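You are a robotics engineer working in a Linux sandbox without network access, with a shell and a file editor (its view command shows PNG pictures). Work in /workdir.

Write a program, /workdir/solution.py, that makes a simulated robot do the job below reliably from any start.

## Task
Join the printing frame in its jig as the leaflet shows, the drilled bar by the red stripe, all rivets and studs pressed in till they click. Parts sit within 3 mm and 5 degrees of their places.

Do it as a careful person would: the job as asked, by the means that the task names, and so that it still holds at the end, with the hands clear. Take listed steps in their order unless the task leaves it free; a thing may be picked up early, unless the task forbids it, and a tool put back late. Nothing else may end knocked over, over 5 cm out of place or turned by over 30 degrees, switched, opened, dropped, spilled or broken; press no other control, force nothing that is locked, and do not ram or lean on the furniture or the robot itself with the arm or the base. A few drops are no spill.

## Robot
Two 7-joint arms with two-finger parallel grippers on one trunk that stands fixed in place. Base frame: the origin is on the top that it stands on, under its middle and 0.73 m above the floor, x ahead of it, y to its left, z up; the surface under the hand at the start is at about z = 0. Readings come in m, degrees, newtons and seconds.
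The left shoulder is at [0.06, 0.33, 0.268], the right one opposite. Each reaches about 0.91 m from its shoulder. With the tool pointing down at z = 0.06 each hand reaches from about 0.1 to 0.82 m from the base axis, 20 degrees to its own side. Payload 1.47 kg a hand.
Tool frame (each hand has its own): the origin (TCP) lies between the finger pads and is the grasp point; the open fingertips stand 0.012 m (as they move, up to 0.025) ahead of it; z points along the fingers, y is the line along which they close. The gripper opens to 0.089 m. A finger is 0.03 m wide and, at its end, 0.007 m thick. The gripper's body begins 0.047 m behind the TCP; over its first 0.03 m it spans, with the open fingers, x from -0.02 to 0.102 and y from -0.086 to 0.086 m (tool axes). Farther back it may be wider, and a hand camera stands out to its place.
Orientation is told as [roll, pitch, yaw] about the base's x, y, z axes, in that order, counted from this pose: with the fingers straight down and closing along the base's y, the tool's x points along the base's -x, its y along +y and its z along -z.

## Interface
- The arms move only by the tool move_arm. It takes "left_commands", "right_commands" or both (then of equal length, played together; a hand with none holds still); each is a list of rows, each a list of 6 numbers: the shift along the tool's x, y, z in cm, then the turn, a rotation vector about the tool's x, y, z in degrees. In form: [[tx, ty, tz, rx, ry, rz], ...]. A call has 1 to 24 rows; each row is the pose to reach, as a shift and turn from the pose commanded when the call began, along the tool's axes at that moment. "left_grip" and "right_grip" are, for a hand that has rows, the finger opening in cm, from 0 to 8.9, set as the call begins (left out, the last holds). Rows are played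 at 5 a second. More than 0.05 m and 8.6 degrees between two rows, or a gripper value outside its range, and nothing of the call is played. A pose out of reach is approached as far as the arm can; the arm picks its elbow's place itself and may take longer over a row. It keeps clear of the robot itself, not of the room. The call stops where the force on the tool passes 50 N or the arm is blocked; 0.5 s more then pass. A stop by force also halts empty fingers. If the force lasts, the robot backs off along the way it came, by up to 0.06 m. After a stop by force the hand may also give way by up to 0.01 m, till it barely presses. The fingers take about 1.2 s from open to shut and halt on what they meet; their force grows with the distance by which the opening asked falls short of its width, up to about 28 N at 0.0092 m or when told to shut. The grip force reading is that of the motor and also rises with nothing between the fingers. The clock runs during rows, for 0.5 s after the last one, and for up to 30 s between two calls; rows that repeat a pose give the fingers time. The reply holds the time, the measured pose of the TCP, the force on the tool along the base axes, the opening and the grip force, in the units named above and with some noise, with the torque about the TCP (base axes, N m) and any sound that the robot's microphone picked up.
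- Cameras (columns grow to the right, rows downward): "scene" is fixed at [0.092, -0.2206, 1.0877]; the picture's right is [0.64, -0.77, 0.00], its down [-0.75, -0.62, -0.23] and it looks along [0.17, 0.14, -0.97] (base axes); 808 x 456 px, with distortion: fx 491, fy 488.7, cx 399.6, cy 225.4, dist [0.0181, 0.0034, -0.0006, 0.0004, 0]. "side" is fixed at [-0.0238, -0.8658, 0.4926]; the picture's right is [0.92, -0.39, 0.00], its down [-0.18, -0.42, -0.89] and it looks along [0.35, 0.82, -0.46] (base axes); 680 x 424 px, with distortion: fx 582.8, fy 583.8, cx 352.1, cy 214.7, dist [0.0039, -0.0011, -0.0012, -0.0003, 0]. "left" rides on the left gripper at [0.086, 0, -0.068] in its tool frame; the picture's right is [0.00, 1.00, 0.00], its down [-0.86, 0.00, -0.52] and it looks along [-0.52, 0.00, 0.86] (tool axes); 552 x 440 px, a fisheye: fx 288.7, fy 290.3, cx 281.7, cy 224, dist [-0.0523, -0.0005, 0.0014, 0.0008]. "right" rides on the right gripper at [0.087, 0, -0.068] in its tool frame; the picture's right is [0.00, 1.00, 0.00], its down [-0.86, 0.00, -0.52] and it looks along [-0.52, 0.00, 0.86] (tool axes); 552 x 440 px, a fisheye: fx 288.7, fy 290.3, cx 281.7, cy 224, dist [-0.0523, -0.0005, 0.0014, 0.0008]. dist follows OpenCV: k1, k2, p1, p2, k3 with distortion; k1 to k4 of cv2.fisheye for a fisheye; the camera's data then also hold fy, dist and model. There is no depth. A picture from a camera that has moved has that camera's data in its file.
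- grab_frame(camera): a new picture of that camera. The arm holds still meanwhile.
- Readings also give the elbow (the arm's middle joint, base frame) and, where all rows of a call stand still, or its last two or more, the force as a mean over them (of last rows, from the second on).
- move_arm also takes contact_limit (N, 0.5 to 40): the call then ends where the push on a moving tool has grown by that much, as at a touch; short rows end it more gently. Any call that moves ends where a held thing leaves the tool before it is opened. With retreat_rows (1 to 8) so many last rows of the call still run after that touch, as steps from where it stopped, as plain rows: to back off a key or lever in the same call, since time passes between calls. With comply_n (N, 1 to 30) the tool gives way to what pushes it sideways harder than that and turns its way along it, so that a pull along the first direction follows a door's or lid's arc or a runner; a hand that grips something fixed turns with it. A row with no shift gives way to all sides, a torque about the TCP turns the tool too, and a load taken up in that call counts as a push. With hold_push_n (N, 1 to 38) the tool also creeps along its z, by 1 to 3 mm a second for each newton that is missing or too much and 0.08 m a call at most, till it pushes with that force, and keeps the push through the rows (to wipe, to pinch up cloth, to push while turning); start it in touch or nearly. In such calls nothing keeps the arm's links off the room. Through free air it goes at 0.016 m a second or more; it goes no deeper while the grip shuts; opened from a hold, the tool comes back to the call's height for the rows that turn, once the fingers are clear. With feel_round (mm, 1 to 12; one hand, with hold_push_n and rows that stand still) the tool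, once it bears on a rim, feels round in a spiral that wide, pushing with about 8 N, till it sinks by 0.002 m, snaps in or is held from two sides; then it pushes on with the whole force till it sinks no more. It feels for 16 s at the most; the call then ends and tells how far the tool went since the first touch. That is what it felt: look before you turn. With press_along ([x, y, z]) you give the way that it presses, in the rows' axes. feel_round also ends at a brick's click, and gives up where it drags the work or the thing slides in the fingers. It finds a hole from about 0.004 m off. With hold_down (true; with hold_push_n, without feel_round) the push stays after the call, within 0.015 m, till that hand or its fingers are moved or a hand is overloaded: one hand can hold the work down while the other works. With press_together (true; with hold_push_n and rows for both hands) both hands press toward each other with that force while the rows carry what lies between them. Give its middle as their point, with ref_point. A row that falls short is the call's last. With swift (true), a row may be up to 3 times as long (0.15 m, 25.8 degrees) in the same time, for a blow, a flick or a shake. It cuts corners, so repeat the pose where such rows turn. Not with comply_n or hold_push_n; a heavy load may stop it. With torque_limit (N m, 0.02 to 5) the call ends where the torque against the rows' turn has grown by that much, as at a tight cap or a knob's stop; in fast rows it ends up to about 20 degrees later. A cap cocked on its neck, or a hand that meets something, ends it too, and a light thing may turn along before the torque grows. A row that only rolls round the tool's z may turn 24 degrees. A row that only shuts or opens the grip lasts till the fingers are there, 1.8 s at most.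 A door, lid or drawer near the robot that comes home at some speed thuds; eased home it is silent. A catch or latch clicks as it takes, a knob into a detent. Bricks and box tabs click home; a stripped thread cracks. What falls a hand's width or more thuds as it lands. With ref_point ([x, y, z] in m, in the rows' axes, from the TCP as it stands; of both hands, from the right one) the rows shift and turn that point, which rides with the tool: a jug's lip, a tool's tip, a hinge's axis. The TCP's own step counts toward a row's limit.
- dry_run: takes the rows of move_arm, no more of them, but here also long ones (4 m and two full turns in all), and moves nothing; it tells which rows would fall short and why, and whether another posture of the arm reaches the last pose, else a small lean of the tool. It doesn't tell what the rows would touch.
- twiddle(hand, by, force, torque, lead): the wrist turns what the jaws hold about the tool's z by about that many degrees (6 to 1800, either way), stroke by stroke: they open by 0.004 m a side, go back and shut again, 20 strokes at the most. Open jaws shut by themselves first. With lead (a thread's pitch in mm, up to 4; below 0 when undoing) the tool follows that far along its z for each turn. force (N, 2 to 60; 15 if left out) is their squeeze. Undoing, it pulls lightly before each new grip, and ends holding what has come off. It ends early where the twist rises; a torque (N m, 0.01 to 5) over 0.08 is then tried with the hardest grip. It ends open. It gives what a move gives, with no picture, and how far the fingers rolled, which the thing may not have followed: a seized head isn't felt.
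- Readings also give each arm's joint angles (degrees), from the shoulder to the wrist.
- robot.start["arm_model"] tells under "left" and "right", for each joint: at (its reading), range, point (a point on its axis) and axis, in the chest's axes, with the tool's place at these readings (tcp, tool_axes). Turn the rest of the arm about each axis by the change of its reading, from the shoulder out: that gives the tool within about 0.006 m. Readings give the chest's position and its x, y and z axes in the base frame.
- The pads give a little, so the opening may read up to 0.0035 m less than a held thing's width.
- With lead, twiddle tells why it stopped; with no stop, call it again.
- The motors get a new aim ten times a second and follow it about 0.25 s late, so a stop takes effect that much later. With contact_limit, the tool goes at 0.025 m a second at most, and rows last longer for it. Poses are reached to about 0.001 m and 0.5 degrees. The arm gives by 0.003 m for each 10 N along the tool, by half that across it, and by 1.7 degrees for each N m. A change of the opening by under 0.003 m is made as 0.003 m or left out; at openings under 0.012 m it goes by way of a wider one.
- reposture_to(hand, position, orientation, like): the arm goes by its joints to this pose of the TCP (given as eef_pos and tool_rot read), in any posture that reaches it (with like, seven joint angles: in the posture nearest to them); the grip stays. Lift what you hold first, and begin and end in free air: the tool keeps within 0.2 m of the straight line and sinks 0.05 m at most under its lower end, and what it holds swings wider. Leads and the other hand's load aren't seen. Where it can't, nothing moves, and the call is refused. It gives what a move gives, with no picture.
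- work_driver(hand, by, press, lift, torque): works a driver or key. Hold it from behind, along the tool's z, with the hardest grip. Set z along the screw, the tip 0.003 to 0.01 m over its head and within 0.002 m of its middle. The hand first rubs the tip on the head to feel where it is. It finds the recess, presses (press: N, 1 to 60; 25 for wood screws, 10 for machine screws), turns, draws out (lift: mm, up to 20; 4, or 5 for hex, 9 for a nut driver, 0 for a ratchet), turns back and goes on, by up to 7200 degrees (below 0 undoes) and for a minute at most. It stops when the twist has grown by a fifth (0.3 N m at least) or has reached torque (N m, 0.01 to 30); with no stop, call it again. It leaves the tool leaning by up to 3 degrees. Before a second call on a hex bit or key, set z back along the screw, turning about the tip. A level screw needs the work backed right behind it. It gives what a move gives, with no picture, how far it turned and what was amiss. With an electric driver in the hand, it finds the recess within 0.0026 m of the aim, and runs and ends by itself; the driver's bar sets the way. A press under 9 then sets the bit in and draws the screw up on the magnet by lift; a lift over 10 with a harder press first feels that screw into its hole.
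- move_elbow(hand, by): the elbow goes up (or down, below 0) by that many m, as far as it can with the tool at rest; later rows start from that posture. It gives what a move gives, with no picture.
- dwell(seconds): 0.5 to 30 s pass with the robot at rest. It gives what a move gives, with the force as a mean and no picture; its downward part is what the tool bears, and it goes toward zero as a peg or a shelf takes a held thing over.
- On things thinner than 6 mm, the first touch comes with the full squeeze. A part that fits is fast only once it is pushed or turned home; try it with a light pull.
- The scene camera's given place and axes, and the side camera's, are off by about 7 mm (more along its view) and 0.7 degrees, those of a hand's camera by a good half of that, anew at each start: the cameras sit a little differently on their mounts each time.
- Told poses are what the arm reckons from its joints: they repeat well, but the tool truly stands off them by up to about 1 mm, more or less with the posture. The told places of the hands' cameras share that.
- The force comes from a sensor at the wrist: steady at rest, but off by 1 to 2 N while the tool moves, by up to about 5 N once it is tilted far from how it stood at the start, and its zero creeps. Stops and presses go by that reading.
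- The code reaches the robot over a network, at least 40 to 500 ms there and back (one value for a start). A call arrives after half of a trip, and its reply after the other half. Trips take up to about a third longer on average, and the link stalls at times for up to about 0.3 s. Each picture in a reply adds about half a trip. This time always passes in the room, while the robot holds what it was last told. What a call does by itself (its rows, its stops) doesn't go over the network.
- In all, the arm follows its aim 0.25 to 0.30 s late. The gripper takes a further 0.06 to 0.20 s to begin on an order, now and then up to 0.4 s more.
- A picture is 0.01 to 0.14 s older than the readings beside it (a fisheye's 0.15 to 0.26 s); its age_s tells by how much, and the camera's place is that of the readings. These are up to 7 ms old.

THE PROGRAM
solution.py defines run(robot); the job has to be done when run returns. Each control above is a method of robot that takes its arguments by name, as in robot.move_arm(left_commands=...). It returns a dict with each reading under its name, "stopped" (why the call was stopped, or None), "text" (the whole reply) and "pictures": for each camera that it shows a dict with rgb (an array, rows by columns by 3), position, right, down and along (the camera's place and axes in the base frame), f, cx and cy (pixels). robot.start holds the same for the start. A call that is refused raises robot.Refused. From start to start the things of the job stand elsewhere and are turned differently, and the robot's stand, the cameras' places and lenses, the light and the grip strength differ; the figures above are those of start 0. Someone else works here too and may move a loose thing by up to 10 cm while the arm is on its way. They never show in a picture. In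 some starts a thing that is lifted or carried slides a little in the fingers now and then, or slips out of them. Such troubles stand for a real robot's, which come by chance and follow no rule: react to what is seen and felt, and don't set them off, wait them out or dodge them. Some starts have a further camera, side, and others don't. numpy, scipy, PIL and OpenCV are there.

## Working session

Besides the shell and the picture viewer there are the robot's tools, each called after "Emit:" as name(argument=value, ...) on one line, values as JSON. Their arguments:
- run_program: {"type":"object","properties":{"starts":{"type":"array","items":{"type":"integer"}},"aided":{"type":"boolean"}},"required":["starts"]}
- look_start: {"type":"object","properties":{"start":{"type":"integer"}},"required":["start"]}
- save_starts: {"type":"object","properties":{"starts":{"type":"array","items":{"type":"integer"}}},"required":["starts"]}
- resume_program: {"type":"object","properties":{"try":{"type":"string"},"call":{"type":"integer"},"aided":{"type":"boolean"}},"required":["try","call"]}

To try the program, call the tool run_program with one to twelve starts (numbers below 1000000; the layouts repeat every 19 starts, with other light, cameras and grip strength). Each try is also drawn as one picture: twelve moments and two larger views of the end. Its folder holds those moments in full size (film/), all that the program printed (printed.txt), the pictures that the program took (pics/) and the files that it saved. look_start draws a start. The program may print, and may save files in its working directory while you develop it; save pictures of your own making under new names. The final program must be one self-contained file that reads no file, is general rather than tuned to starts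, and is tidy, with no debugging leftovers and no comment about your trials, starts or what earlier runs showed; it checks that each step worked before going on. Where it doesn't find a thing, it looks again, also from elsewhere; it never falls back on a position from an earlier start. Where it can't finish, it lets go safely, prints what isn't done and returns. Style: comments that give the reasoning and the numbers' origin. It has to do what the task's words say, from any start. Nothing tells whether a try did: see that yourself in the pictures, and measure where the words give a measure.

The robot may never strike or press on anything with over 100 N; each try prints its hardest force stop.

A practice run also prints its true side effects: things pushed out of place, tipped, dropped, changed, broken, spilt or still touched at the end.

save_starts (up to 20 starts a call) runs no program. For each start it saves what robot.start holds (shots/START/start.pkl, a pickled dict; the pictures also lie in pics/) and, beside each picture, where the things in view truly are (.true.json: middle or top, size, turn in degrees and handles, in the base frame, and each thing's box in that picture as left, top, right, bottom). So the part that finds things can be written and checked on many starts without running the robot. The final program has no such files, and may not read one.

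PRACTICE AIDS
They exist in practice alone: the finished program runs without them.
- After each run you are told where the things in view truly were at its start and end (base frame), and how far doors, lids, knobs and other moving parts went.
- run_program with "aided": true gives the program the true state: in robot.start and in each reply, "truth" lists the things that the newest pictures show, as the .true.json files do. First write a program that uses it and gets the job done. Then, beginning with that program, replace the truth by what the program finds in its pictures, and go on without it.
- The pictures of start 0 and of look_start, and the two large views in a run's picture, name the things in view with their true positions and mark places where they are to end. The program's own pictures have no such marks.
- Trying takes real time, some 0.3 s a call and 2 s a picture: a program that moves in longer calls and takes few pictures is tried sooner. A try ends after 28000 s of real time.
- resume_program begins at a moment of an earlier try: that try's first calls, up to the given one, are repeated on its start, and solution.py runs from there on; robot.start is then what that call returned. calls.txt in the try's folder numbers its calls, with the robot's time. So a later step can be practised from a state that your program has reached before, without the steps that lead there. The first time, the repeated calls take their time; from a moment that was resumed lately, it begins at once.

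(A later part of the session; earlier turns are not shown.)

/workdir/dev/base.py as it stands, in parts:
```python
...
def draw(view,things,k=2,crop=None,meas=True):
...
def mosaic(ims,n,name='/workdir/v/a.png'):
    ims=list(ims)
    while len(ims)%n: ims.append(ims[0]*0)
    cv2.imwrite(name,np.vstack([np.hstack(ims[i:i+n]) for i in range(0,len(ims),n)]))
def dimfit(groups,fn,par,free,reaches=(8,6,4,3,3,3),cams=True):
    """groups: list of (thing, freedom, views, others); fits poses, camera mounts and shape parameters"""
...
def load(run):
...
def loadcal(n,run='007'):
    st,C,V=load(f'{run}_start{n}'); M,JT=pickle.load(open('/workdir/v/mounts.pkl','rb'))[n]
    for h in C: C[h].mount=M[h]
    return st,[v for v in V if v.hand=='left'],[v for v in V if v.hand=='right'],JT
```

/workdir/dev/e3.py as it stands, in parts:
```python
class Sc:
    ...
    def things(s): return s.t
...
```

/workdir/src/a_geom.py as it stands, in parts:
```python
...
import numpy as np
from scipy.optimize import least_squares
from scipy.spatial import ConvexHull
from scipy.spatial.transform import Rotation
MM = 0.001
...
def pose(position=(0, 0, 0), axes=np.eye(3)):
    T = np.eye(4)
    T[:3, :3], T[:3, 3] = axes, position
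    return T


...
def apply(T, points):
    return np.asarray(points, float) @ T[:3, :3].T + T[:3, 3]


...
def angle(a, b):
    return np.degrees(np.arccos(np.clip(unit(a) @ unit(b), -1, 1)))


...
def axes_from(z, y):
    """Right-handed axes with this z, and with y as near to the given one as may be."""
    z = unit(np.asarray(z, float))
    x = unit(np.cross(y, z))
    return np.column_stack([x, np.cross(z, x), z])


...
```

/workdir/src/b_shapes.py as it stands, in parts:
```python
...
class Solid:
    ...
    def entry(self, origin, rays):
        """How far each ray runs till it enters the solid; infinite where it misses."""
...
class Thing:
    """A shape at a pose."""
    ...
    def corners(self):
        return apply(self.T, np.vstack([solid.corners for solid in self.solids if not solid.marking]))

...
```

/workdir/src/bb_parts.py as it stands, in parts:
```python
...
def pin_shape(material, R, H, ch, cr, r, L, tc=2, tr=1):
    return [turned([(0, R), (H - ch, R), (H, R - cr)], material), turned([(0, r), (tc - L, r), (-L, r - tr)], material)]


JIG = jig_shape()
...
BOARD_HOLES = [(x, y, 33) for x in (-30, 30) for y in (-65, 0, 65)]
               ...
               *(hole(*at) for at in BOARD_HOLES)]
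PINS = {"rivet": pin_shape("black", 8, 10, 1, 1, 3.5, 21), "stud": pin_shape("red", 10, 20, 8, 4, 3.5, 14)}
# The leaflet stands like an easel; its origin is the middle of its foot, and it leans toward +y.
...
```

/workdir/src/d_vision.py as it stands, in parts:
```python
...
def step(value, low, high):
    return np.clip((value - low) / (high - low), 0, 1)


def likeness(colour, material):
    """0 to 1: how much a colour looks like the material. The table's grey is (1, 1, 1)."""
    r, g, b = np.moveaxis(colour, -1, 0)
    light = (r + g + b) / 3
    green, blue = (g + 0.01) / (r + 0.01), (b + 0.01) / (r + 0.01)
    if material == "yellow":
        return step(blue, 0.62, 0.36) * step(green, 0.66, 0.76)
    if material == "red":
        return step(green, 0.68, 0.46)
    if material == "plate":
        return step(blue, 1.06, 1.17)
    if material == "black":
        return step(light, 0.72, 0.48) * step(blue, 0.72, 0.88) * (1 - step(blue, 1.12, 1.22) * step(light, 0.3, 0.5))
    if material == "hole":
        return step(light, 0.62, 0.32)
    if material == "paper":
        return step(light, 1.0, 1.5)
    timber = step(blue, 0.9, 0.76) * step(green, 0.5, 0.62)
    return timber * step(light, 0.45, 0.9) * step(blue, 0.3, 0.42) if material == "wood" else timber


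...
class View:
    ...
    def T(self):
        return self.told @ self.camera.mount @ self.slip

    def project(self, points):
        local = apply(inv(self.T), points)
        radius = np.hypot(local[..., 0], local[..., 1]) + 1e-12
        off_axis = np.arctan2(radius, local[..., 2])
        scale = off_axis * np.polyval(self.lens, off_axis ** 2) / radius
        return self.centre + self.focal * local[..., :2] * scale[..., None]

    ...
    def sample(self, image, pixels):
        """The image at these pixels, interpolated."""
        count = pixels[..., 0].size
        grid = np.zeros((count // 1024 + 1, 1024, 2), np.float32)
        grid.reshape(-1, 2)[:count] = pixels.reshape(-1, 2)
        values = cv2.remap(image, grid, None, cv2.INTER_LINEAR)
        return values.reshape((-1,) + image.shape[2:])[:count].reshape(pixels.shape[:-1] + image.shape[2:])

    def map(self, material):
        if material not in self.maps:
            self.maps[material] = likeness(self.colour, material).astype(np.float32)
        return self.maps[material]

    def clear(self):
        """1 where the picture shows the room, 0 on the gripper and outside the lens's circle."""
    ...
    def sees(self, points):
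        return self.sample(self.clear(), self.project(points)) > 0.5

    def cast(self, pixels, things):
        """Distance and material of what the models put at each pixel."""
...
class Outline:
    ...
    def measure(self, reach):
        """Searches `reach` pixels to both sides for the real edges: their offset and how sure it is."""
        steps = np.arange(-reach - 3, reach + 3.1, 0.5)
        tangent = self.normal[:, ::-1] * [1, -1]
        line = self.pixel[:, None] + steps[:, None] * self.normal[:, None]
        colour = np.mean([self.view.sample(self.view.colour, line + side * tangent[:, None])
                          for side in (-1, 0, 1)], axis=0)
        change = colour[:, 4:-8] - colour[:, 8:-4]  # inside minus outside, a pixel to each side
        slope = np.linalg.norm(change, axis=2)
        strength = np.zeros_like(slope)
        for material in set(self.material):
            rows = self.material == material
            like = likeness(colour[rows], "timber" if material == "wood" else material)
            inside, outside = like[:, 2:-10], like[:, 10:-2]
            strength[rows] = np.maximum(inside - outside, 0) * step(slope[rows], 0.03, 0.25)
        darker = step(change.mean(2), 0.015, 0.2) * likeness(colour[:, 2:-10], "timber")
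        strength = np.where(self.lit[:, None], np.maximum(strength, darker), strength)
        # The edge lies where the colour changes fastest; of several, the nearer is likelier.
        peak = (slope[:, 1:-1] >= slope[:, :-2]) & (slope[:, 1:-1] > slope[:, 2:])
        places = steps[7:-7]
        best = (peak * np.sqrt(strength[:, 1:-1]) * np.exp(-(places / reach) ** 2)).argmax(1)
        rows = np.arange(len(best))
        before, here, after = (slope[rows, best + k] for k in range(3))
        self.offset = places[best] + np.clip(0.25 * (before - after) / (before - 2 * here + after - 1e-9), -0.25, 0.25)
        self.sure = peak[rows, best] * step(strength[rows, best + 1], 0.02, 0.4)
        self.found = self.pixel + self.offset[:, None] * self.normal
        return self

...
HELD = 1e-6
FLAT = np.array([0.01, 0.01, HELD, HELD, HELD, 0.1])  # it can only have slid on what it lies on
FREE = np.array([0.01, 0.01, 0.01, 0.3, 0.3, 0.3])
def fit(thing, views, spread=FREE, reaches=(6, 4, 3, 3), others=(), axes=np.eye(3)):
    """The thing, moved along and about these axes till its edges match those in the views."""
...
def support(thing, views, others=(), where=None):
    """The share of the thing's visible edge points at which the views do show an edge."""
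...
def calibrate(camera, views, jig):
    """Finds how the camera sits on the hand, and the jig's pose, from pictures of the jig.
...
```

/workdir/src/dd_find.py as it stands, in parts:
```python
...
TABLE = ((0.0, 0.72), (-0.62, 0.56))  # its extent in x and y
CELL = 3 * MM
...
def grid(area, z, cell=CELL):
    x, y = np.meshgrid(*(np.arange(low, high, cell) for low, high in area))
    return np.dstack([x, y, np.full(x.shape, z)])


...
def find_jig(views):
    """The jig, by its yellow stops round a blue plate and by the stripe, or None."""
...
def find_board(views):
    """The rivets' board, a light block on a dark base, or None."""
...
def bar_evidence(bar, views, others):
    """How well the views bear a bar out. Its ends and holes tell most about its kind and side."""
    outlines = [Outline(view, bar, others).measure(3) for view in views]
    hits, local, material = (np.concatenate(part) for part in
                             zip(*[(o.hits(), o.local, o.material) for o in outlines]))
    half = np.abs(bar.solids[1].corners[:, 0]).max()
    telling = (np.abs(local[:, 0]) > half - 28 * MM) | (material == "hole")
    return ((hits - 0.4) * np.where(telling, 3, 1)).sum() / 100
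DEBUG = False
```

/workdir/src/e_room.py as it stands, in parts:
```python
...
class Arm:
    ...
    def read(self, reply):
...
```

View /workdir/v/a.png

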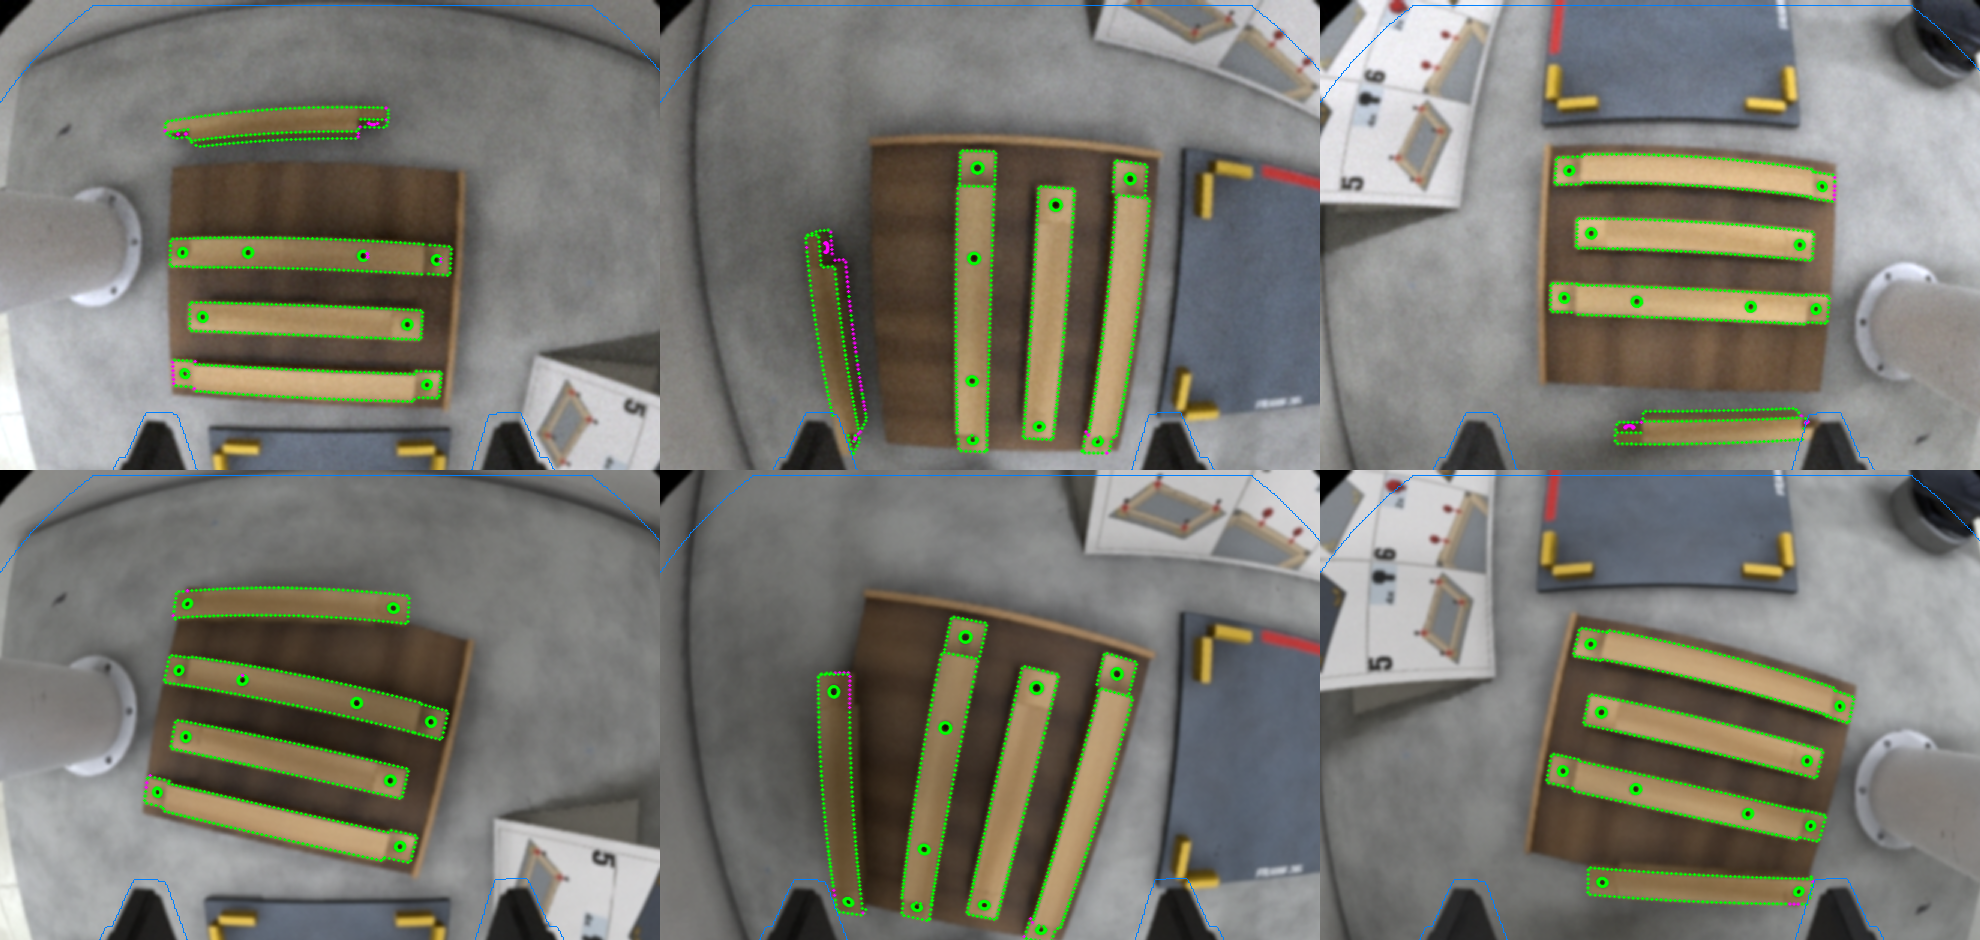

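```bash
cd /workdir && python3 - <<'E'
p='/workdir/src/d_vision.py'; s=open(p).read()
s=s.replace("step(light, 0.45, 0.9) * step(blue, 0.3","step(light, 0.3, 0.95) * step(blue, 0.3")
open(p,'w').write(s)
p='/workdir/src/dd_find.py'; s=open(p).read()
s=s.replace('''    return ((hits - 0.4) * np.where(telling, 3, 1)).sum() / 100
''','''    # A bar on its back looks much like an upright one 12 mm lower, but bars seldom float.
    foot = bar.corners()[:, 2].min() / MM
    return ((hits - 0.4) * np.where(telling, 3, 1)).sum() / 100 - 0.25 * max(foot - 14, -2 - foot, 0)


class Blots:
    """Where the views show a pin's colour that the known things don't account for."""

    def __init__(self, views, material, known):
        self.views, self.material, self.depths = views, material, []
        for view in views:
            height, width = view.colour.shape[:2]
            pixels = np.mgrid[:width:2, :height:2].T + 0.5
            depth, what = view.cast(pixels.reshape(-1, 2), known)
            depth[(what == material) | (what == "hole")] = 0
            depth = cv2.erode(np.minimum(depth, 9).astype(np.float32).reshape(pixels.shape[:2]), np.ones((3, 3)))
            self.depths.append(cv2.resize(depth, (width, height), interpolation=cv2.INTER_NEAREST) * view.clear())

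    def at(self, points):
        """The least likeness that a view shows at each point, and how many views see the point."""
        least, count = 1, 0
        for view, depth in zip(self.views, self.depths):
            pixels = view.project(points)
            seen = view.sample(depth, pixels) > np.linalg.norm(points - view.T[:3, 3], axis=-1) - 3 * MM
            least, count = np.minimum(least, np.where(seen, view.sample(view.map(self.material), pixels), 1)), count + seen
        return least, count

    def thickest(self, area):
        """The places where most of that colour is packed together: the heads of pins."""
        points = np.array([grid(area, z) for z in np.arange(2 * MM, 60 * MM, CELL)])
        least, count = self.at(points)
        mass = gaussian_filter(least * (count >= 2), 1.4, mode="constant")
        peaks = (mass == maximum_filter(mass, 5)) & (mass > 0.25)
        return points[peaks][np.argsort(-mass[peaks])]


def pin_at(kind, head, direction):
    """A pin with the middle of its head here and its shank pointing this way."""
    axes = axes_from(-direction, np.cross(direction, [0.6, 0.8, 0.01]))
    return Thing(kind, PINS[kind], pose(head + HEAD_MIDDLE * direction, axes))


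def pin_evidence(pin, views, others):
    """The views' support for the outline of a pin's head and of its shank."""
    return [support(pin, views, others, lambda outline: outline.solid == part) for part in (0, 1)]


def pins_in_holes(views, places, known):
    """The pins that stand in holes at these places, which are on the wood's top."""
    pins = []
    for place in places:
        tries = [Thing(kind, solids, pose(place)) for kind, solids in PINS.items()]
        for pin in tries:
            least = [view.sample(view.map(pin.solids[0].material), view.project(place + 8 * MM * Z))
                     for view in views if view.sees(place + 8 * MM * Z)]
            if least and np.median(least) > 0.5:
                pin = fit(pin, views, FREE * [0.2, 0.2, 0.2, HELD, HELD, HELD], (6, 4, 3), known)
                if pin_evidence(pin, views, known)[0] > 0.45 and np.linalg.norm(pin.position - place) < 5 * MM:
                    pins.append(pin)
    return pins


def loose_pins(views, kind, known, area=TABLE):
    """The pins of a kind that lie about in the area, besides the known things."""
    rise = np.linspace(-1, 1, 400)  # directions that are spread evenly, by the golden angle
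    turn = 2.39996 * np.arange(400)
    directions = np.column_stack([np.sqrt(1 - rise ** 2) * np.cos(turn), np.sqrt(1 - rise ** 2) * np.sin(turn), rise])
    material, pins = PINS[kind][0].material, []
    blots = Blots(views, material, known)
    reach = HEAD_MIDDLE - PINS[kind][1].corners[:, 2].min()
    for head in blots.thickest(area)[:10]:
        if blots.at(head[None])[1][0] < 2:
            continue  # part of a pin that has been found
        shanks = head + directions[:, None] * np.linspace(0.4, 0.92, 6)[:, None] * reach
        least, count = blots.at(shanks)
        score = np.where(count > 0, least, 0.3).mean(1) - (shanks[:, -1, 2] < 0)
        fits = []
        for _ in range(3):
            direction = directions[score.argmax()]
            score[directions @ direction > 0.85] = -1
            pin = fit(pin_at(kind, head, direction), views, FREE * [0.4, 0.4, 0.4, 1, 1, 1], (7, 5, 3, 3), known + pins)
            fits.append((pin_evidence(pin, views, known + pins), pin))
        evidence, pin = max(fits, key=lambda entry: sum(entry[0]))
        if DEBUG: print(np.round(head*1000), np.round([f[0] for f in fits],2).tolist())
        if evidence[0] > 0.4 and sum(evidence) > 0.8:
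            pins.append(pin)
            blots = Blots(views, material, known + pins)
    return pins
''')
open(p,'w').write(s)
p='/workdir/src/a_geom.py'; s=open(p).read()
s=s.replace("from scipy.optimize import least_squares\n","from scipy.ndimage import gaussian_filter, maximum_filter\n")
open(p,'w').write(s)
open('/workdir/src/bb_parts.py','a').write("HEAD_MIDDLE = 5 * MM\n")
E
cat > dev/t8.py <<'E'
exec(open('/workdir/dev/base.py').read()); DEBUG=len(sys.argv)>1
def cmp(p,st):
    c=apply(p.T,[0,0,-0.0055 if p.kind=='rivet' else 0.003])
    t=min([t for t in st['truth'] if 'push' in t['name'] or 'stud' in t['name']],key=lambda t:np.linalg.norm(t['centre']-c))
    print('  ',p.kind,((c-t['centre'])*1000).round(1),'tilt %.0f'%angle(p.T[:3,2],Z),t.get('tilt',0),'foot %.1f'%(p.corners()[:,2].min()*1000))
ims=[];GR=[];GS=[]
for n in (12,15,9,17):
    st,C,V=load(f'007_start{n}'); R=[v for v in V if v.hand=='right']
    J=find_jig(R[:1]); calibrate(C['right'],R[:5],J); vs=R[5:8]; B=find_board(vs)
    t0=time.time(); pins=pins_in_holes(vs,apply(B.T,np.array(BOARD_HOLES)*MM),[J,B])
    pins+=loose_pins(vs,'rivet',[J,B]+pins); print(n,'%.1f'%(time.time()-t0))
    for p in pins: cmp(p,st)
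    for p in pins:
        near=[v for v in R[8:-2] if np.linalg.norm(v.T[:3,3]-p.position)<0.2 and angle(v.T[:3,2],p.position-v.T[:3,3])<14]
        if len(near)>1:
            b=fit(B,near,FLAT); oth=[J,b]+[q for q in pins if q is not p]; q=fit(p,near,FREE,others=oth); (GR if p.kind=='rivet' else GS).append((q,FREE>0,near,oth))
if not DEBUG:
    f=lambda **k: pin_shape('black',**k); dimfit(GR,f,dict(R=8,H=10,ch=1,cr=1,r=3.5,L=21,tc=2,tr=1),['R','H','ch','cr','r','L','tc','tr'],(4,3,3,3,3,3,3,3),cams=False)
    f=lambda **k: pin_shape('red',**k); dimfit(GS,f,dict(R=10,H=20,ch=8,cr=4,r=3.5,L=14),['R','H','ch','cr'],(4,3,3,3,3,3,3,3),cams=False)
    ims=[draw(v,[g[0]]+g[3][1:],4,(g[0].position,240)) for g in GR[::2]+GS[:1] for v in g[2][:2]]; mosaic(ims,6)
E
python3 dev/t8.py
```

```text
12 2.0
   stud [ 0.1  0.1 -2.5] tilt 0 0 foot 16.5
   stud [ 1.1  0.9 -1.1] tilt 0 0 foot 17.9
   rivet [-0.5  0.3 -2.6] tilt 75 78 foot -2.5
   rivet [-0.1  0.7 -2. ] tilt 74 78 foot -2.0
   rivet [ 0.4  0.7 -2.3] tilt 76 78 foot -2.0
15 1.9
   stud [-0.1 -2.7 -0.9] tilt 0 0 foot 18.1
   rivet [ 0.2 -3.4 -1.2] tilt 0 0 foot 11.3
   stud [-0.7 -4.  -1. ] tilt 0 0 foot 18.0
   rivet [-1.  -2.6 -7.5] tilt 48 51 foot -7.7
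   rivet [ 0.8 -3.8 -2.6] tilt 70 78 foot 5.5
9 1.9
   stud [ 0.   0.1 -1.4] tilt 0 0 foot 17.6
   stud [-0.1  0.3 -1.3] tilt 0 0 foot 17.7
   rivet [-0.1  0.8 -1.3] tilt 0 0 foot 11.2
   rivet [  3.7 -10.6   5.8] tilt 165 110 foot 1.0
   rivet [-0.2 -0.5 -1. ] tilt 175 180 foot -1.1
   rivet [ 0.4  0.1 -3.1] tilt 80 78 foot -3.1
17 1.9
   stud [-0.2  0.9 -1.7] tilt 0 0 foot 17.3
   stud [-0.2  0.7 -1.3] tilt 0 0 foot 17.7
   rivet [ 0.3  0.4 -0.8] tilt 0 0 foot 11.7
   rivet [-0.5  0.2 -0.1] tilt 107 105 foot -1.0
   rivet [ 0.1  0.3 -1.2] tilt 76 78 foot -0.9
hits 0.56 {'R': 7.85, 'H': 9.63, 'ch': 0.85, 'cr': 0.82, 'r': 3.75, 'L': 21.19, 'tc': 2.3, 'tr': 1.46}
hits 0.92 {'R': 9.76, 'H': 19.08, 'ch': 8.31, 'cr': 3.94, 'r': 3.5, 'L': 14.0}
```

View /workdir/v/a.png

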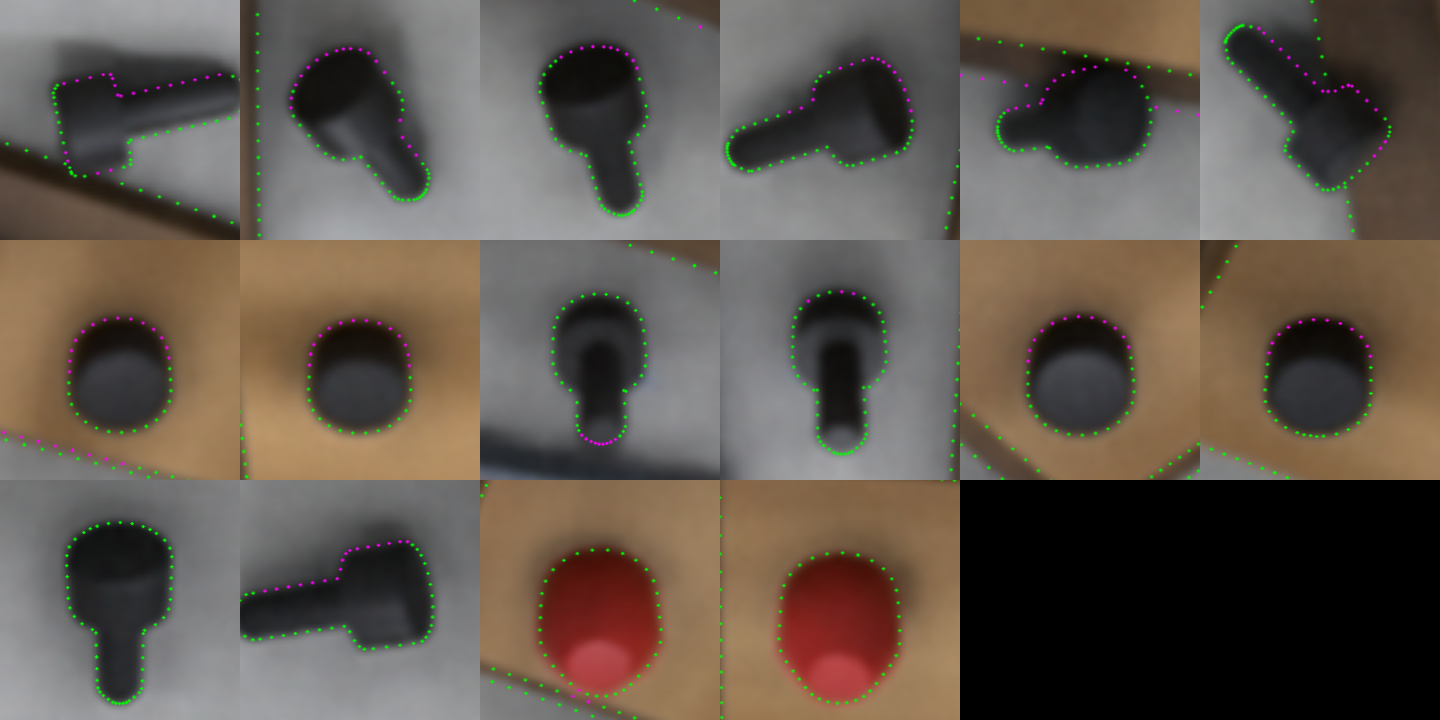

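```bash
cd /workdir && cat > dev/t9.py <<'E'
exec(open('/workdir/dev/base.py').read())
ims=[]
for n,P in ((12,(0.351,-0.383,0.016)),(15,(0.358,-0.434,0.015)),(17,(0.354,-0.436,0.016)),(17,(0.26,-0.405,0.011)),(9,(0.301,-0.33,0.012))):
    st,L,R,JT=loadcal(n); P=np.array(P)
    near=[v for v in R[8:-2] if np.linalg.norm(v.T[:3,3]-P)<0.2 and angle(v.T[:3,2],P-v.T[:3,3])<14]
    for v in R[5:8]+(near*3)[:3]:
        c=v.project(P); k=4 if v in near else 6; s=240//k
        col=cv2.getRectSubPix(v.colour,(s,s),(float(c[0]),float(c[1])))
        ims.append(cv2.resize(np.clip(col[:,:,::-1]**0.6*200,0,255).astype(np.uint8),(240,240),interpolation=cv2.INTER_CUBIC))
        if v in near[:2] and n!=9: print(n,[(round(float(x.mean()),2),round(float(x[2]/x[0]),2)) for x in col[s//2,6:-6:4]])
mosaic(ims,6)
E
python3 dev/t9.py
```

```text
12 [(0.11, 0.37), (0.03, 0.15), (0.17, 0.85), (0.23, 0.99), (0.28, 1.04), (0.33, 1.06), (0.3, 1.03), (0.22, 0.96), (0.26, 0.76), (0.32, 0.67), (0.36, 0.69), (0.39, 0.68)]
12 [(0.71, 0.55), (0.62, 0.57), (0.06, 0.28), (0.06, 0.3), (0.11, 0.62), (0.16, 0.91), (0.28, 1.03), (0.36, 1.05), (0.48, 1.07), (0.46, 1.07), (0.45, 1.03), (0.83, 1.02)]
15 [(0.43, 0.71), (0.42, 0.71), (0.39, 0.72), (0.36, 0.74), (0.33, 0.75), (0.27, 0.88), (0.25, 1.08), (0.25, 1.15), (0.19, 1.09), (0.24, 1.04), (0.26, 1.05), (0.32, 0.89)]
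15 [(0.25, 0.55), (0.16, 0.62), (0.14, 0.65), (0.13, 0.61), (0.1, 0.58), (0.11, 0.73), (0.21, 1.12), (0.28, 1.15), (0.46, 1.05), (0.71, 1.04), (0.82, 1.04), (0.9, 1.03)]
17 [(0.29, 0.43), (0.22, 0.47), (0.26, 0.6), (0.2, 0.85), (0.25, 1.03), (0.35, 1.08), (0.39, 1.08), (0.36, 1.1), (0.33, 0.88), (0.43, 0.68), (0.49, 0.68), (0.53, 0.67)]
17 [(0.77, 0.58), (0.79, 0.58), (0.8, 0.58), (0.83, 0.59), (0.61, 0.6), (0.09, 0.66), (0.21, 1.04), (0.31, 1.05), (0.39, 1.07), (0.5, 1.08), (0.44, 1.08), (0.34, 1.05)]
17 [(0.49, 0.69), (0.49, 0.7), (0.46, 0.69), (0.32, 0.68), (0.1, 0.48), (0.16, 0.98), (0.35, 1.1), (0.41, 1.11), (0.61, 1.05), (0.78, 1.03), (0.8, 1.03), (0.83, 1.03)]
17 [(0.13, 0.56), (0.12, 0.77), (0.13, 0.86), (0.15, 0.92), (0.17, 0.98), (0.18, 1.05), (0.2, 1.06), (0.18, 1.04), (0.15, 1.07), (0.25, 1.08), (0.26, 1.09), (0.27, 1.11)]
```

View /workdir/v/a.png

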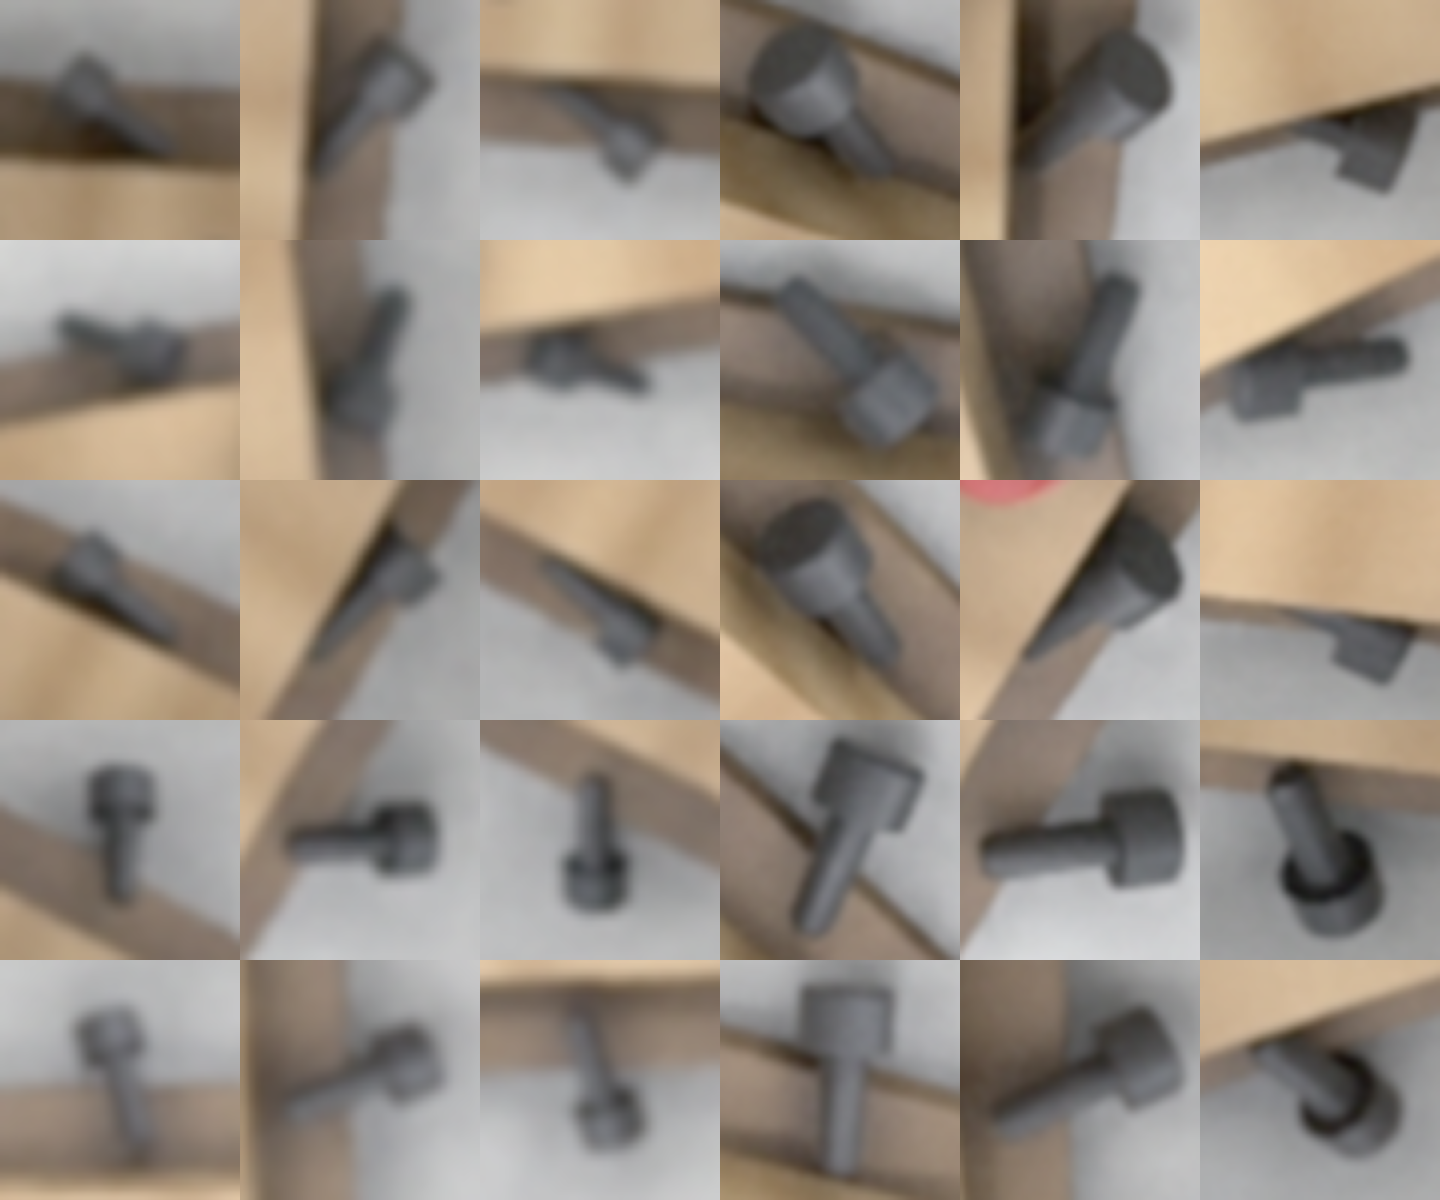

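```bash
cd /workdir && python3 - <<'E'
p='/workdir/src/d_vision.py'; s=open(p).read()
s=s.replace('''        return step(light, 0.72, 0.48) * step(blue, 0.72, 0.88) * (1 - step(blue, 1.12, 1.22) * step(light, 0.3, 0.5))
''','''        # Dark and colourless; in deep shade it takes on the tint of what is near.
        grey = np.maximum(step(blue, 0.74, 0.95), 0.6 * step(light, 0.16, 0.08))
        return step(light, 0.72, 0.45) * grey * (1 - step(blue, 1.12, 1.22) * step(light, 0.3, 0.5))
''')
a=s.index("        strength = np.zeros_like(slope)"); b=s.index("        # The edge lies where")
s=s[:a]+'''        inside, outside = colour[:, 2:-10], colour[:, 10:-2]
        dimming = change.mean(2) / (colour[:, 6:-6].mean(2) + 0.15)
        strength = np.zeros_like(slope)
        for material in set(self.material):
            rows = self.material == material
            name = "timber" if material == "wood" else material
            strength[rows] = np.maximum(likeness(inside[rows], name) - likeness(outside[rows], name), 0)
        strength *= step(slope / (colour[:, 6:-6].mean(2) + 0.15), 0.03, 0.25)
        # Lit wood also ends where it gets darker, and black where it gets lighter.
        shaded = self.lit[:, None] * step(dimming, 0.02, 0.25) * likeness(inside, "timber")
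        lighter = (self.material == "black")[:, None] * step(-dimming, 0.1, 0.5) * likeness(inside, "black")
        strength = np.max([strength, shaded, lighter], axis=0)
'''+s[b:]
open(p,'w').write(s)
p='/workdir/src/bb_parts.py'; s=open(p).read()
s=s.replace('pin_shape("black", 8, 10, 1, 1, 3.5, 21), "stud": pin_shape("red", 10, 20, 8, 4, 3.5, 14)','pin_shape("black", 8, 10, 1, 1, 3.7, 21, 2.3, 1.4), "stud": pin_shape("red", 9.9, 19.6, 8.3, 4, 3.7, 14, 2.3, 1.4)')
open(p,'w').write(s)
E
cat > dev/t8.py <<'E'
exec(open('/workdir/dev/base.py').read()); DEBUG=len(sys.argv)>1
def cmp(p,st):
    c=apply(p.T,[0,0,-0.0055 if p.kind=='rivet' else 0.003])
    t=min([t for t in st['truth'] if 'push' in t['name'] or 'stud' in t['name']],key=lambda t:np.linalg.norm(t['centre']-c))
    print('  ',p.kind,t['centre'],((c-t['centre'])*1000).round(1),'tilt %.0f'%angle(p.T[:3,2],Z),t.get('tilt',0),'foot %.1f'%(p.corners()[:,2].min()*1000))
ims=[];GR=[];GS=[]
for n in (12,15,9,17):
    st,C,V=load(f'007_start{n}'); R=[v for v in V if v.hand=='right']
    J=find_jig(R[:1]); calibrate(C['right'],R[:5],J); vs=R[5:8]; B=find_board(vs)
    t0=time.time(); pins=pins_in_holes(vs,apply(B.T,np.array(BOARD_HOLES)*MM),[J,B])
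    print(n,[p.kind for p in pins],np.round(Blots(vs,'black',[J,B]+pins).thickest(TABLE)*1000).astype(int).tolist())
    for t in [t for t in st['truth'] if 'push' in t['name'] and t['centre'][2]<0.025]:
        P=np.array(t['centre']); near=[v for v in R[8:-2] if np.linalg.norm(v.T[:3,3]-P)<0.2 and angle(v.T[:3,2],P-v.T[:3,3])<14]
        b=fit(B,near,FLAT); oth=[J,b]+pins
        for q in loose_pins(near,'rivet',oth,[(P[0]-.03,P[0]+.03),(P[1]-.03,P[1]+.03)]):
            cmp(q,st); GR.append((q,FREE>0,near,oth))
f=lambda **k: pin_shape('black',**k); ims=[draw(v,[g[0]]+g[3][1:],3,(g[0].position,200)) for g in GR for v in (g[2]*2)[:3]]; mosaic(ims,9)
dimfit(GR,f,dict(R=8,H=10,ch=1,cr=1,r=3.5,L=21,tc=2,tr=1),['R','H','ch','cr','r','L','tc','tr'],(4,3,3,3,3,3,3,3),cams=False)
E
python3 dev/t8.py
```

```text
12 ['stud', 'stud'] [[702, -170, 41], [519, -608, 44], [675, -179, 14], [57, -29, 17], [264, -401, 11], [267, -227, 11], [366, -233, 11], [489, -611, 20], [480, -608, 47], [495, -212, 29], [357, -389, 17], [705, -308, 35], [708, -440, 32], [708, -377, 32], [708, -347, 32], [708, -251, 32], [708, -239, 32], [552, -110, 14], [513, -122, 47], [537, -113, 47], [534, -140, 50], [537, -146, 38], [225, -164, 17], [504, -170, 47], [402, -167, 17], [531, -116, 14], [300, -167, 17], [342, -167, 17], [591, -227, 14], [573, -224, 14], [582, -230, 23], [576, -233, 32], [267, -164, 14], [204, -617, 56]]
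   rivet [0.259, -0.222, 0.007] [ 0.1  0.2 -1. ] tilt 78 78 foot -0.6
   rivet [0.257, -0.406, 0.007] [ 0.   0.6 -0.7] tilt 78 78 foot -0.4
   rivet [0.361, -0.225, 0.007] [ 0.3 -0.1 -0.7] tilt 78 78 foot -0.4
   rivet [0.351, -0.383, 0.016] [-0.2 -0.7 -1.9] tilt 72 78 foot 6.6
15 ['stud', 'rivet', 'stud'] [[504, -608, 47], [54, -26, 11], [708, -128, 35], [708, -155, 35], [303, -305, 17], [381, -299, 17], [351, -434, 17], [492, -194, 23], [504, -143, 32], [708, -353, 32], [504, -113, 29], [711, -467, 32]]
   rivet [0.389, -0.294, 0.016] [-0.2 -2.1 -1.3] tilt 79 78 foot 8.0
   rivet [0.358, -0.434, 0.015] [-0.6 -1.4 -0.7] tilt 72 71 foot 6.7
9 ['stud', 'stud', 'rivet'] [[471, -608, 44], [303, -335, 11], [54, -29, 17], [285, -167, 8], [531, -590, 11], [399, -371, 8], [429, -608, 29], [405, -611, 47], [276, -608, 29], [339, -611, 47], [339, -611, 26], [144, -608, 26], [363, -611, 44], [240, -608, 26], [204, -608, 26], [549, -131, 44], [12, -614, 14], [471, -122, 17], [438, -581, 11], [705, -140, 29], [288, -146, 14], [255, -149, 14], [714, -161, 56], [414, -131, 17], [402, -131, 17], [312, -143, 17], [363, -137, 17], [468, -83, 20], [618, -89, 8], [606, -101, 26], [594, -110, 38], [585, -119, 50], [489, -107, 26]]
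   rivet [0.285, -0.167, 0.016] [-0.5 -0.2 -0.1] tilt 179 180 foot 0.4
   rivet [0.301, -0.33, 0.012] [-0.6 -0.1  0.3] tilt 111 110 foot -0.3
   rivet [0.397, -0.364, 0.007] [ 0.1  0.1 -0.4] tilt 78 78 foot -0.2
17 ['stud', 'stud', 'rivet'] [[702, -158, 41], [510, -608, 32], [261, -410, 11], [486, -608, 26], [276, -218, 11], [537, -200, 20], [708, -308, 32], [708, -323, 32], [708, -425, 32], [708, -443, 32], [687, -419, 50], [360, -443, 20], [708, -404, 32], [690, -401, 47], [627, -194, 11], [534, -125, 41], [537, -155, 41], [78, -41, 26], [225, -167, 23], [411, -167, 17], [207, -617, 56], [711, -515, 29], [594, -185, 47], [711, -554, 29], [339, -167, 14], [261, -167, 17], [297, -167, 17], [297, -617, 56], [444, -605, 8]]
   rivet [0.26, -0.405, 0.011] [-0.6  0.3  0.8] tilt 106 105 foot 0.2
   rivet [0.272, -0.208, 0.007] [ 0.1  0.  -0.4] tilt 78 78 foot -0.1
   rivet [0.354, -0.436, 0.016] [-0.6 -0.4 -0.3] tilt 79 78 foot 8.9
hits 0.79 {'R': 7.8, 'H': 9.62, 'ch': 1.0, 'cr': 0.48, 'r': 3.82, 'L': 20.98, 'tc': 2.26, 'tr': 1.35}
```

View /workdir/v/a.png

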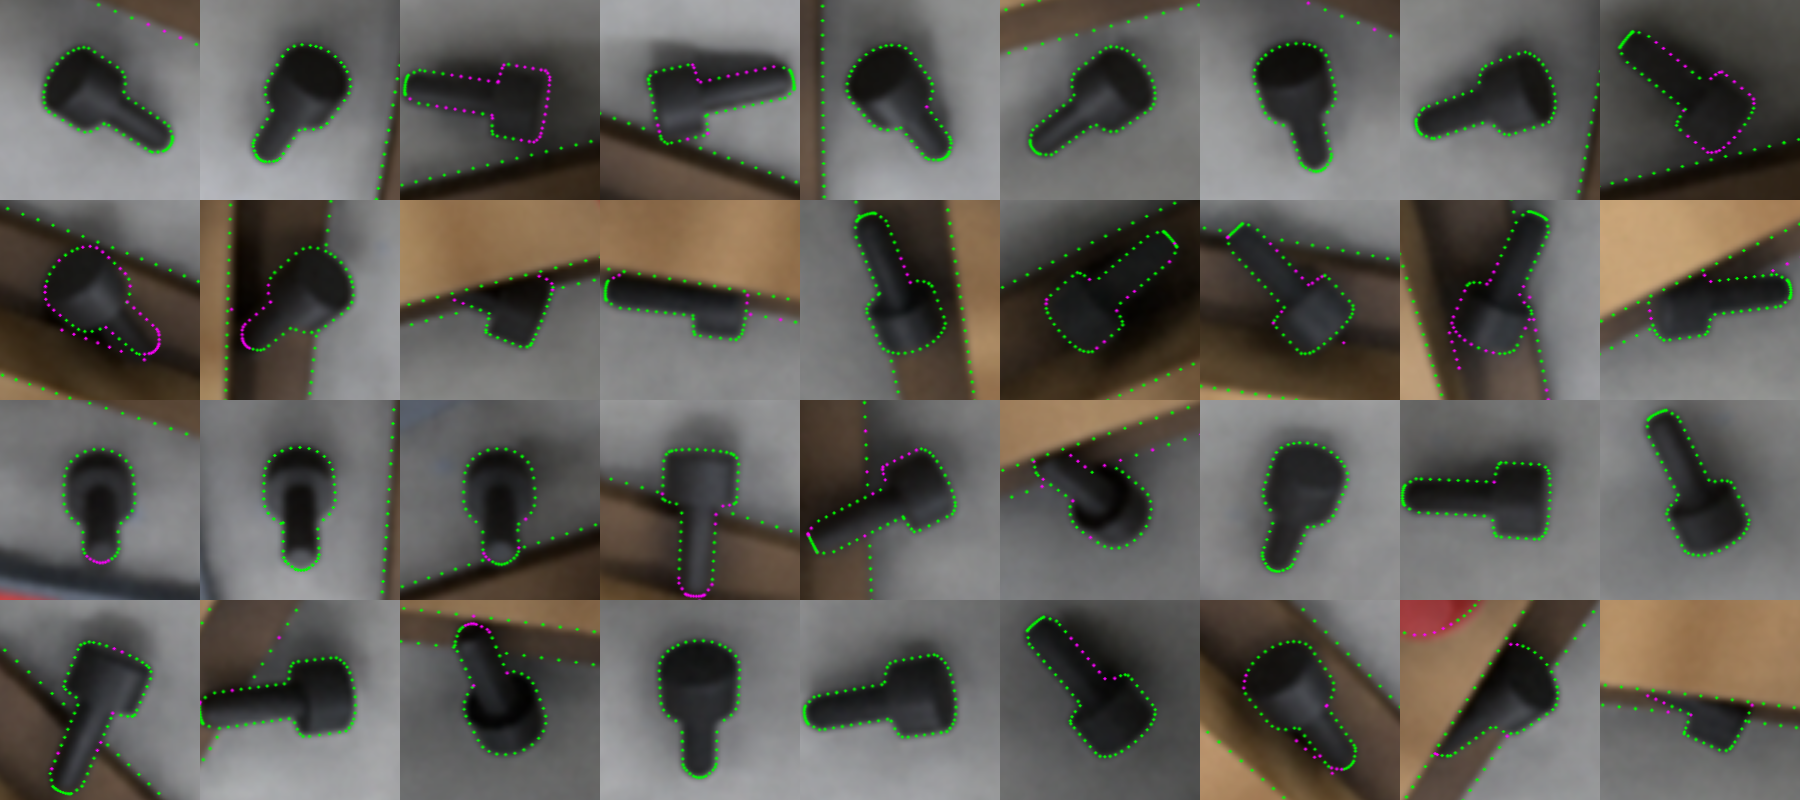

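```bash
cd /workdir && python3 - <<'E'
p='/workdir/src/bb_parts.py'; s=open(p).read()
s=s.replace('pin_shape("black", 8, 10, 1, 1, 3.7, 21, 2.3, 1.4)','pin_shape("black", 7.85, 9.7, 1, 0.6, 3.8, 21, 2.3, 1.35)')
open(p,'w').write(s)
p='/workdir/src/dd_find.py'; s=open(p).read()
s=s.replace('''        mass = gaussian_filter(least * (count >= 2), 1.4, mode="constant")
        peaks = (mass == maximum_filter(mass, 5)) & (mass > 0.25)
''','''        near, wide = (gaussian_filter(least * (count >= 2), spread, mode="constant") for spread in (1.4, (1.4, 5, 5)))
        mass = near - 1.5 * wide  # shadows and large dark things drop out
        peaks = (mass == maximum_filter(mass, 5)) & (mass > 0.08)
''')
open(p,'w').write(s)
E
cat > dev/t9.py <<'E'
exec(open('/workdir/dev/base.py').read()); DEBUG=True
for n in (12,15,9,17):
    st,L,R,JT=loadcal(n); J=Thing('jig',JIG,JT); vs=R[5:8]; B=find_board(vs); pins=pins_in_holes(vs,apply(B.T,np.array(BOARD_HOLES)*MM),[J,B])
    print(n,[t['centre'] for t in st['truth'] if 'push' in t['name']]); t0=time.time()
    loose_pins(vs,'rivet',[J,B]+pins,((0.12,0.52),(-0.59,-0.1))); print(time.time()-t0)
    if n==15:
        P=np.array([0.305,-0.297,0.012]); near=[v for v in R[8:-2] if np.linalg.norm(v.T[:3,3]-P)<0.2 and angle(v.T[:3,2],P-v.T[:3,3])<14]
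        b=fit(B,near,FLAT); print('near',len(near)); q=loose_pins(near,'rivet',[J,b]+pins,[(P[0]-.03,P[0]+.03),(P[1]-.03,P[1]+.03)])
        mosaic([draw(v,q+[b],4,(P,300)) for v in near+vs],6)
E
python3 dev/t9.py
```

```text
12 [[0.259, -0.222, 0.007], [0.257, -0.406, 0.007], [0.361, -0.225, 0.007], [0.351, -0.383, 0.016]]
[ 267. -227.   11.] [[0.81, 0.81], [0.75, 0.33], [0.79, 0.38]]
[ 264. -401.   11.] [[0.72, 0.37], [0.8, 0.79], [0.65, 0.33]]
[ 366. -233.   11.] [[0.71, 0.39], [0.79, 0.77], [0.75, 0.44]]
[ 357. -389.   17.] [[0.51, 0.5], [0.53, 0.31], [0.56, 0.21]]
[ 513. -587.   53.] [[0.18, 0.01], [0.13, 0.42], [0.13, 0.0]]
[ 495. -209.   20.] [[0.34, 0.51], [0.32, 0.01], [0.34, 0.26]]
[ 498. -206.   11.] [[0.36, 0.3], [0.36, 0.25], [0.35, 0.13]]
[ 474. -587.   50.] [[0.21, 0.24], [0.23, 0.06], [0.23, 0.13]]
[ 513. -119.   44.] [[0.34, 0.17], [0.33, 0.24], [0.33, 0.26]]
[ 507. -167.   38.] [[0.28, 0.58], [0.39, 0.2], [0.38, 0.25]]
1.6979072093963623
15 [[0.305, -0.297, 0.012], [0.316, -0.402, 0.028], [0.389, -0.294, 0.016], [0.358, -0.434, 0.015]]
[ 303. -305.   17.] [[0.59, 0.54], [0.7, 0.66], [0.63, 0.35]]
[ 381. -299.   17.] [[0.38, 0.6], [0.45, 0.45], [0.48, 0.69]]
[ 351. -434.   20.] [[0.46, 0.69], [0.34, 0.58], [0.43, 0.35]]
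[ 492. -191.   17.] [[0.34, 0.44], [0.25, 0.18], [0.35, 0.15]]
[ 465. -587.   56.] [[0.19, 0.0], [0.13, 0.08], [0.16, 0.01]]
[ 498. -587.   56.] [[0.15, 0.21], [0.2, 0.05], [0.18, 0.1]]
[ 504. -146.   32.] [[0.4, 0.27], [0.34, 0.2], [0.28, 0.56]]
[ 363. -176.   17.] [[0.23, 0.11], [0.25, 0.16], [0.2, 0.13]]
[ 507. -107.   26.] [[0.19, 0.25], [0.2, 0.15], [0.2, 0.21]]
[ 168. -134.   35.] [[0.17, 0.12], [0.21, 0.14], [0.21, 0.15]]
1.6088435649871826
near 3
[ 302. -303.   17.] [[0.53, 0.6], [0.33, 0.03], [0.24, 0.05]]
9 [[0.285, -0.167, 0.016], [0.301, -0.33, 0.012], [0.345, -0.227, 0.028], [0.397, -0.364, 0.007]]
[ 303. -338.    8.] [[0.73, 0.59], [0.75, 0.58], [0.7, 0.35]]
[ 399. -371.   11.] [[0.68, 0.39], [0.68, 0.67], [0.82, 0.83]]
[ 285. -167.    8.] [[0.79, 0.6], [0.82, 0.64], [0.69, 0.53]]
[ 513. -548.   50.] [[0.12, 0.19], [0.16, 0.05], [0.23, 0.05]]
[ 516. -569.   38.] [[0.18, 0.0], [0.16, 0.08], [0.14, 0.07]]
[ 513. -560.   11.] [[0.29, 0.43], [0.31, 0.0], [0.36, 0.12]]
[ 285. -587.   53.] [[0.09, 0.22], [0.09, 0.18], [0.08, 0.3]]
[ 156. -587.   53.] [[0.02, 0.38], [0.06, 0.45], [0.17, 0.33]]
[ 390. -587.   50.] [[0.1, 0.22], [0.11, 0.09], [0.09, 0.24]]
[ 261. -587.   53.] [[0.08, 0.2], [0.11, 0.28], [0.11, 0.26]]
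1.625330924987793
17 [[0.313, -0.314, 0.028], [0.26, -0.405, 0.011], [0.272, -0.208, 0.007], [0.354, -0.436, 0.016]]
[ 276. -218.   11.] [[0.83, 0.8], [0.73, 0.54], [0.76, 0.28]]
[ 264. -410.   20.] [[0.66, 0.56], [0.69, 0.33], [0.79, 0.35]]
[ 360. -443.   20.] [[0.48, 0.53], [0.59, 0.33], [0.48, 0.29]]
[ 510. -587.   50.] [[0.1, 0.18], [0.1, 0.06], [0.09, 0.02]]
[ 516. -215.   53.] [[0.17, 0.31], [0.21, 0.14], [0.18, 0.49]]
[ 477. -587.   50.] [[0.16, 0.2], [0.17, 0.08], [0.11, 0.0]]
[ 414. -167.   14.] [[0.01, 0.34], [0.2, 0.34], [0.16, 0.46]]
[ 228. -164.   17.] [[0.37, 0.47], [0.39, 0.39], [0.38, 0.26]]
[ 336. -164.   11.] [[0.18, 0.37], [0.15, 0.39], [0.01, 0.37]]
1.502270221710205
```

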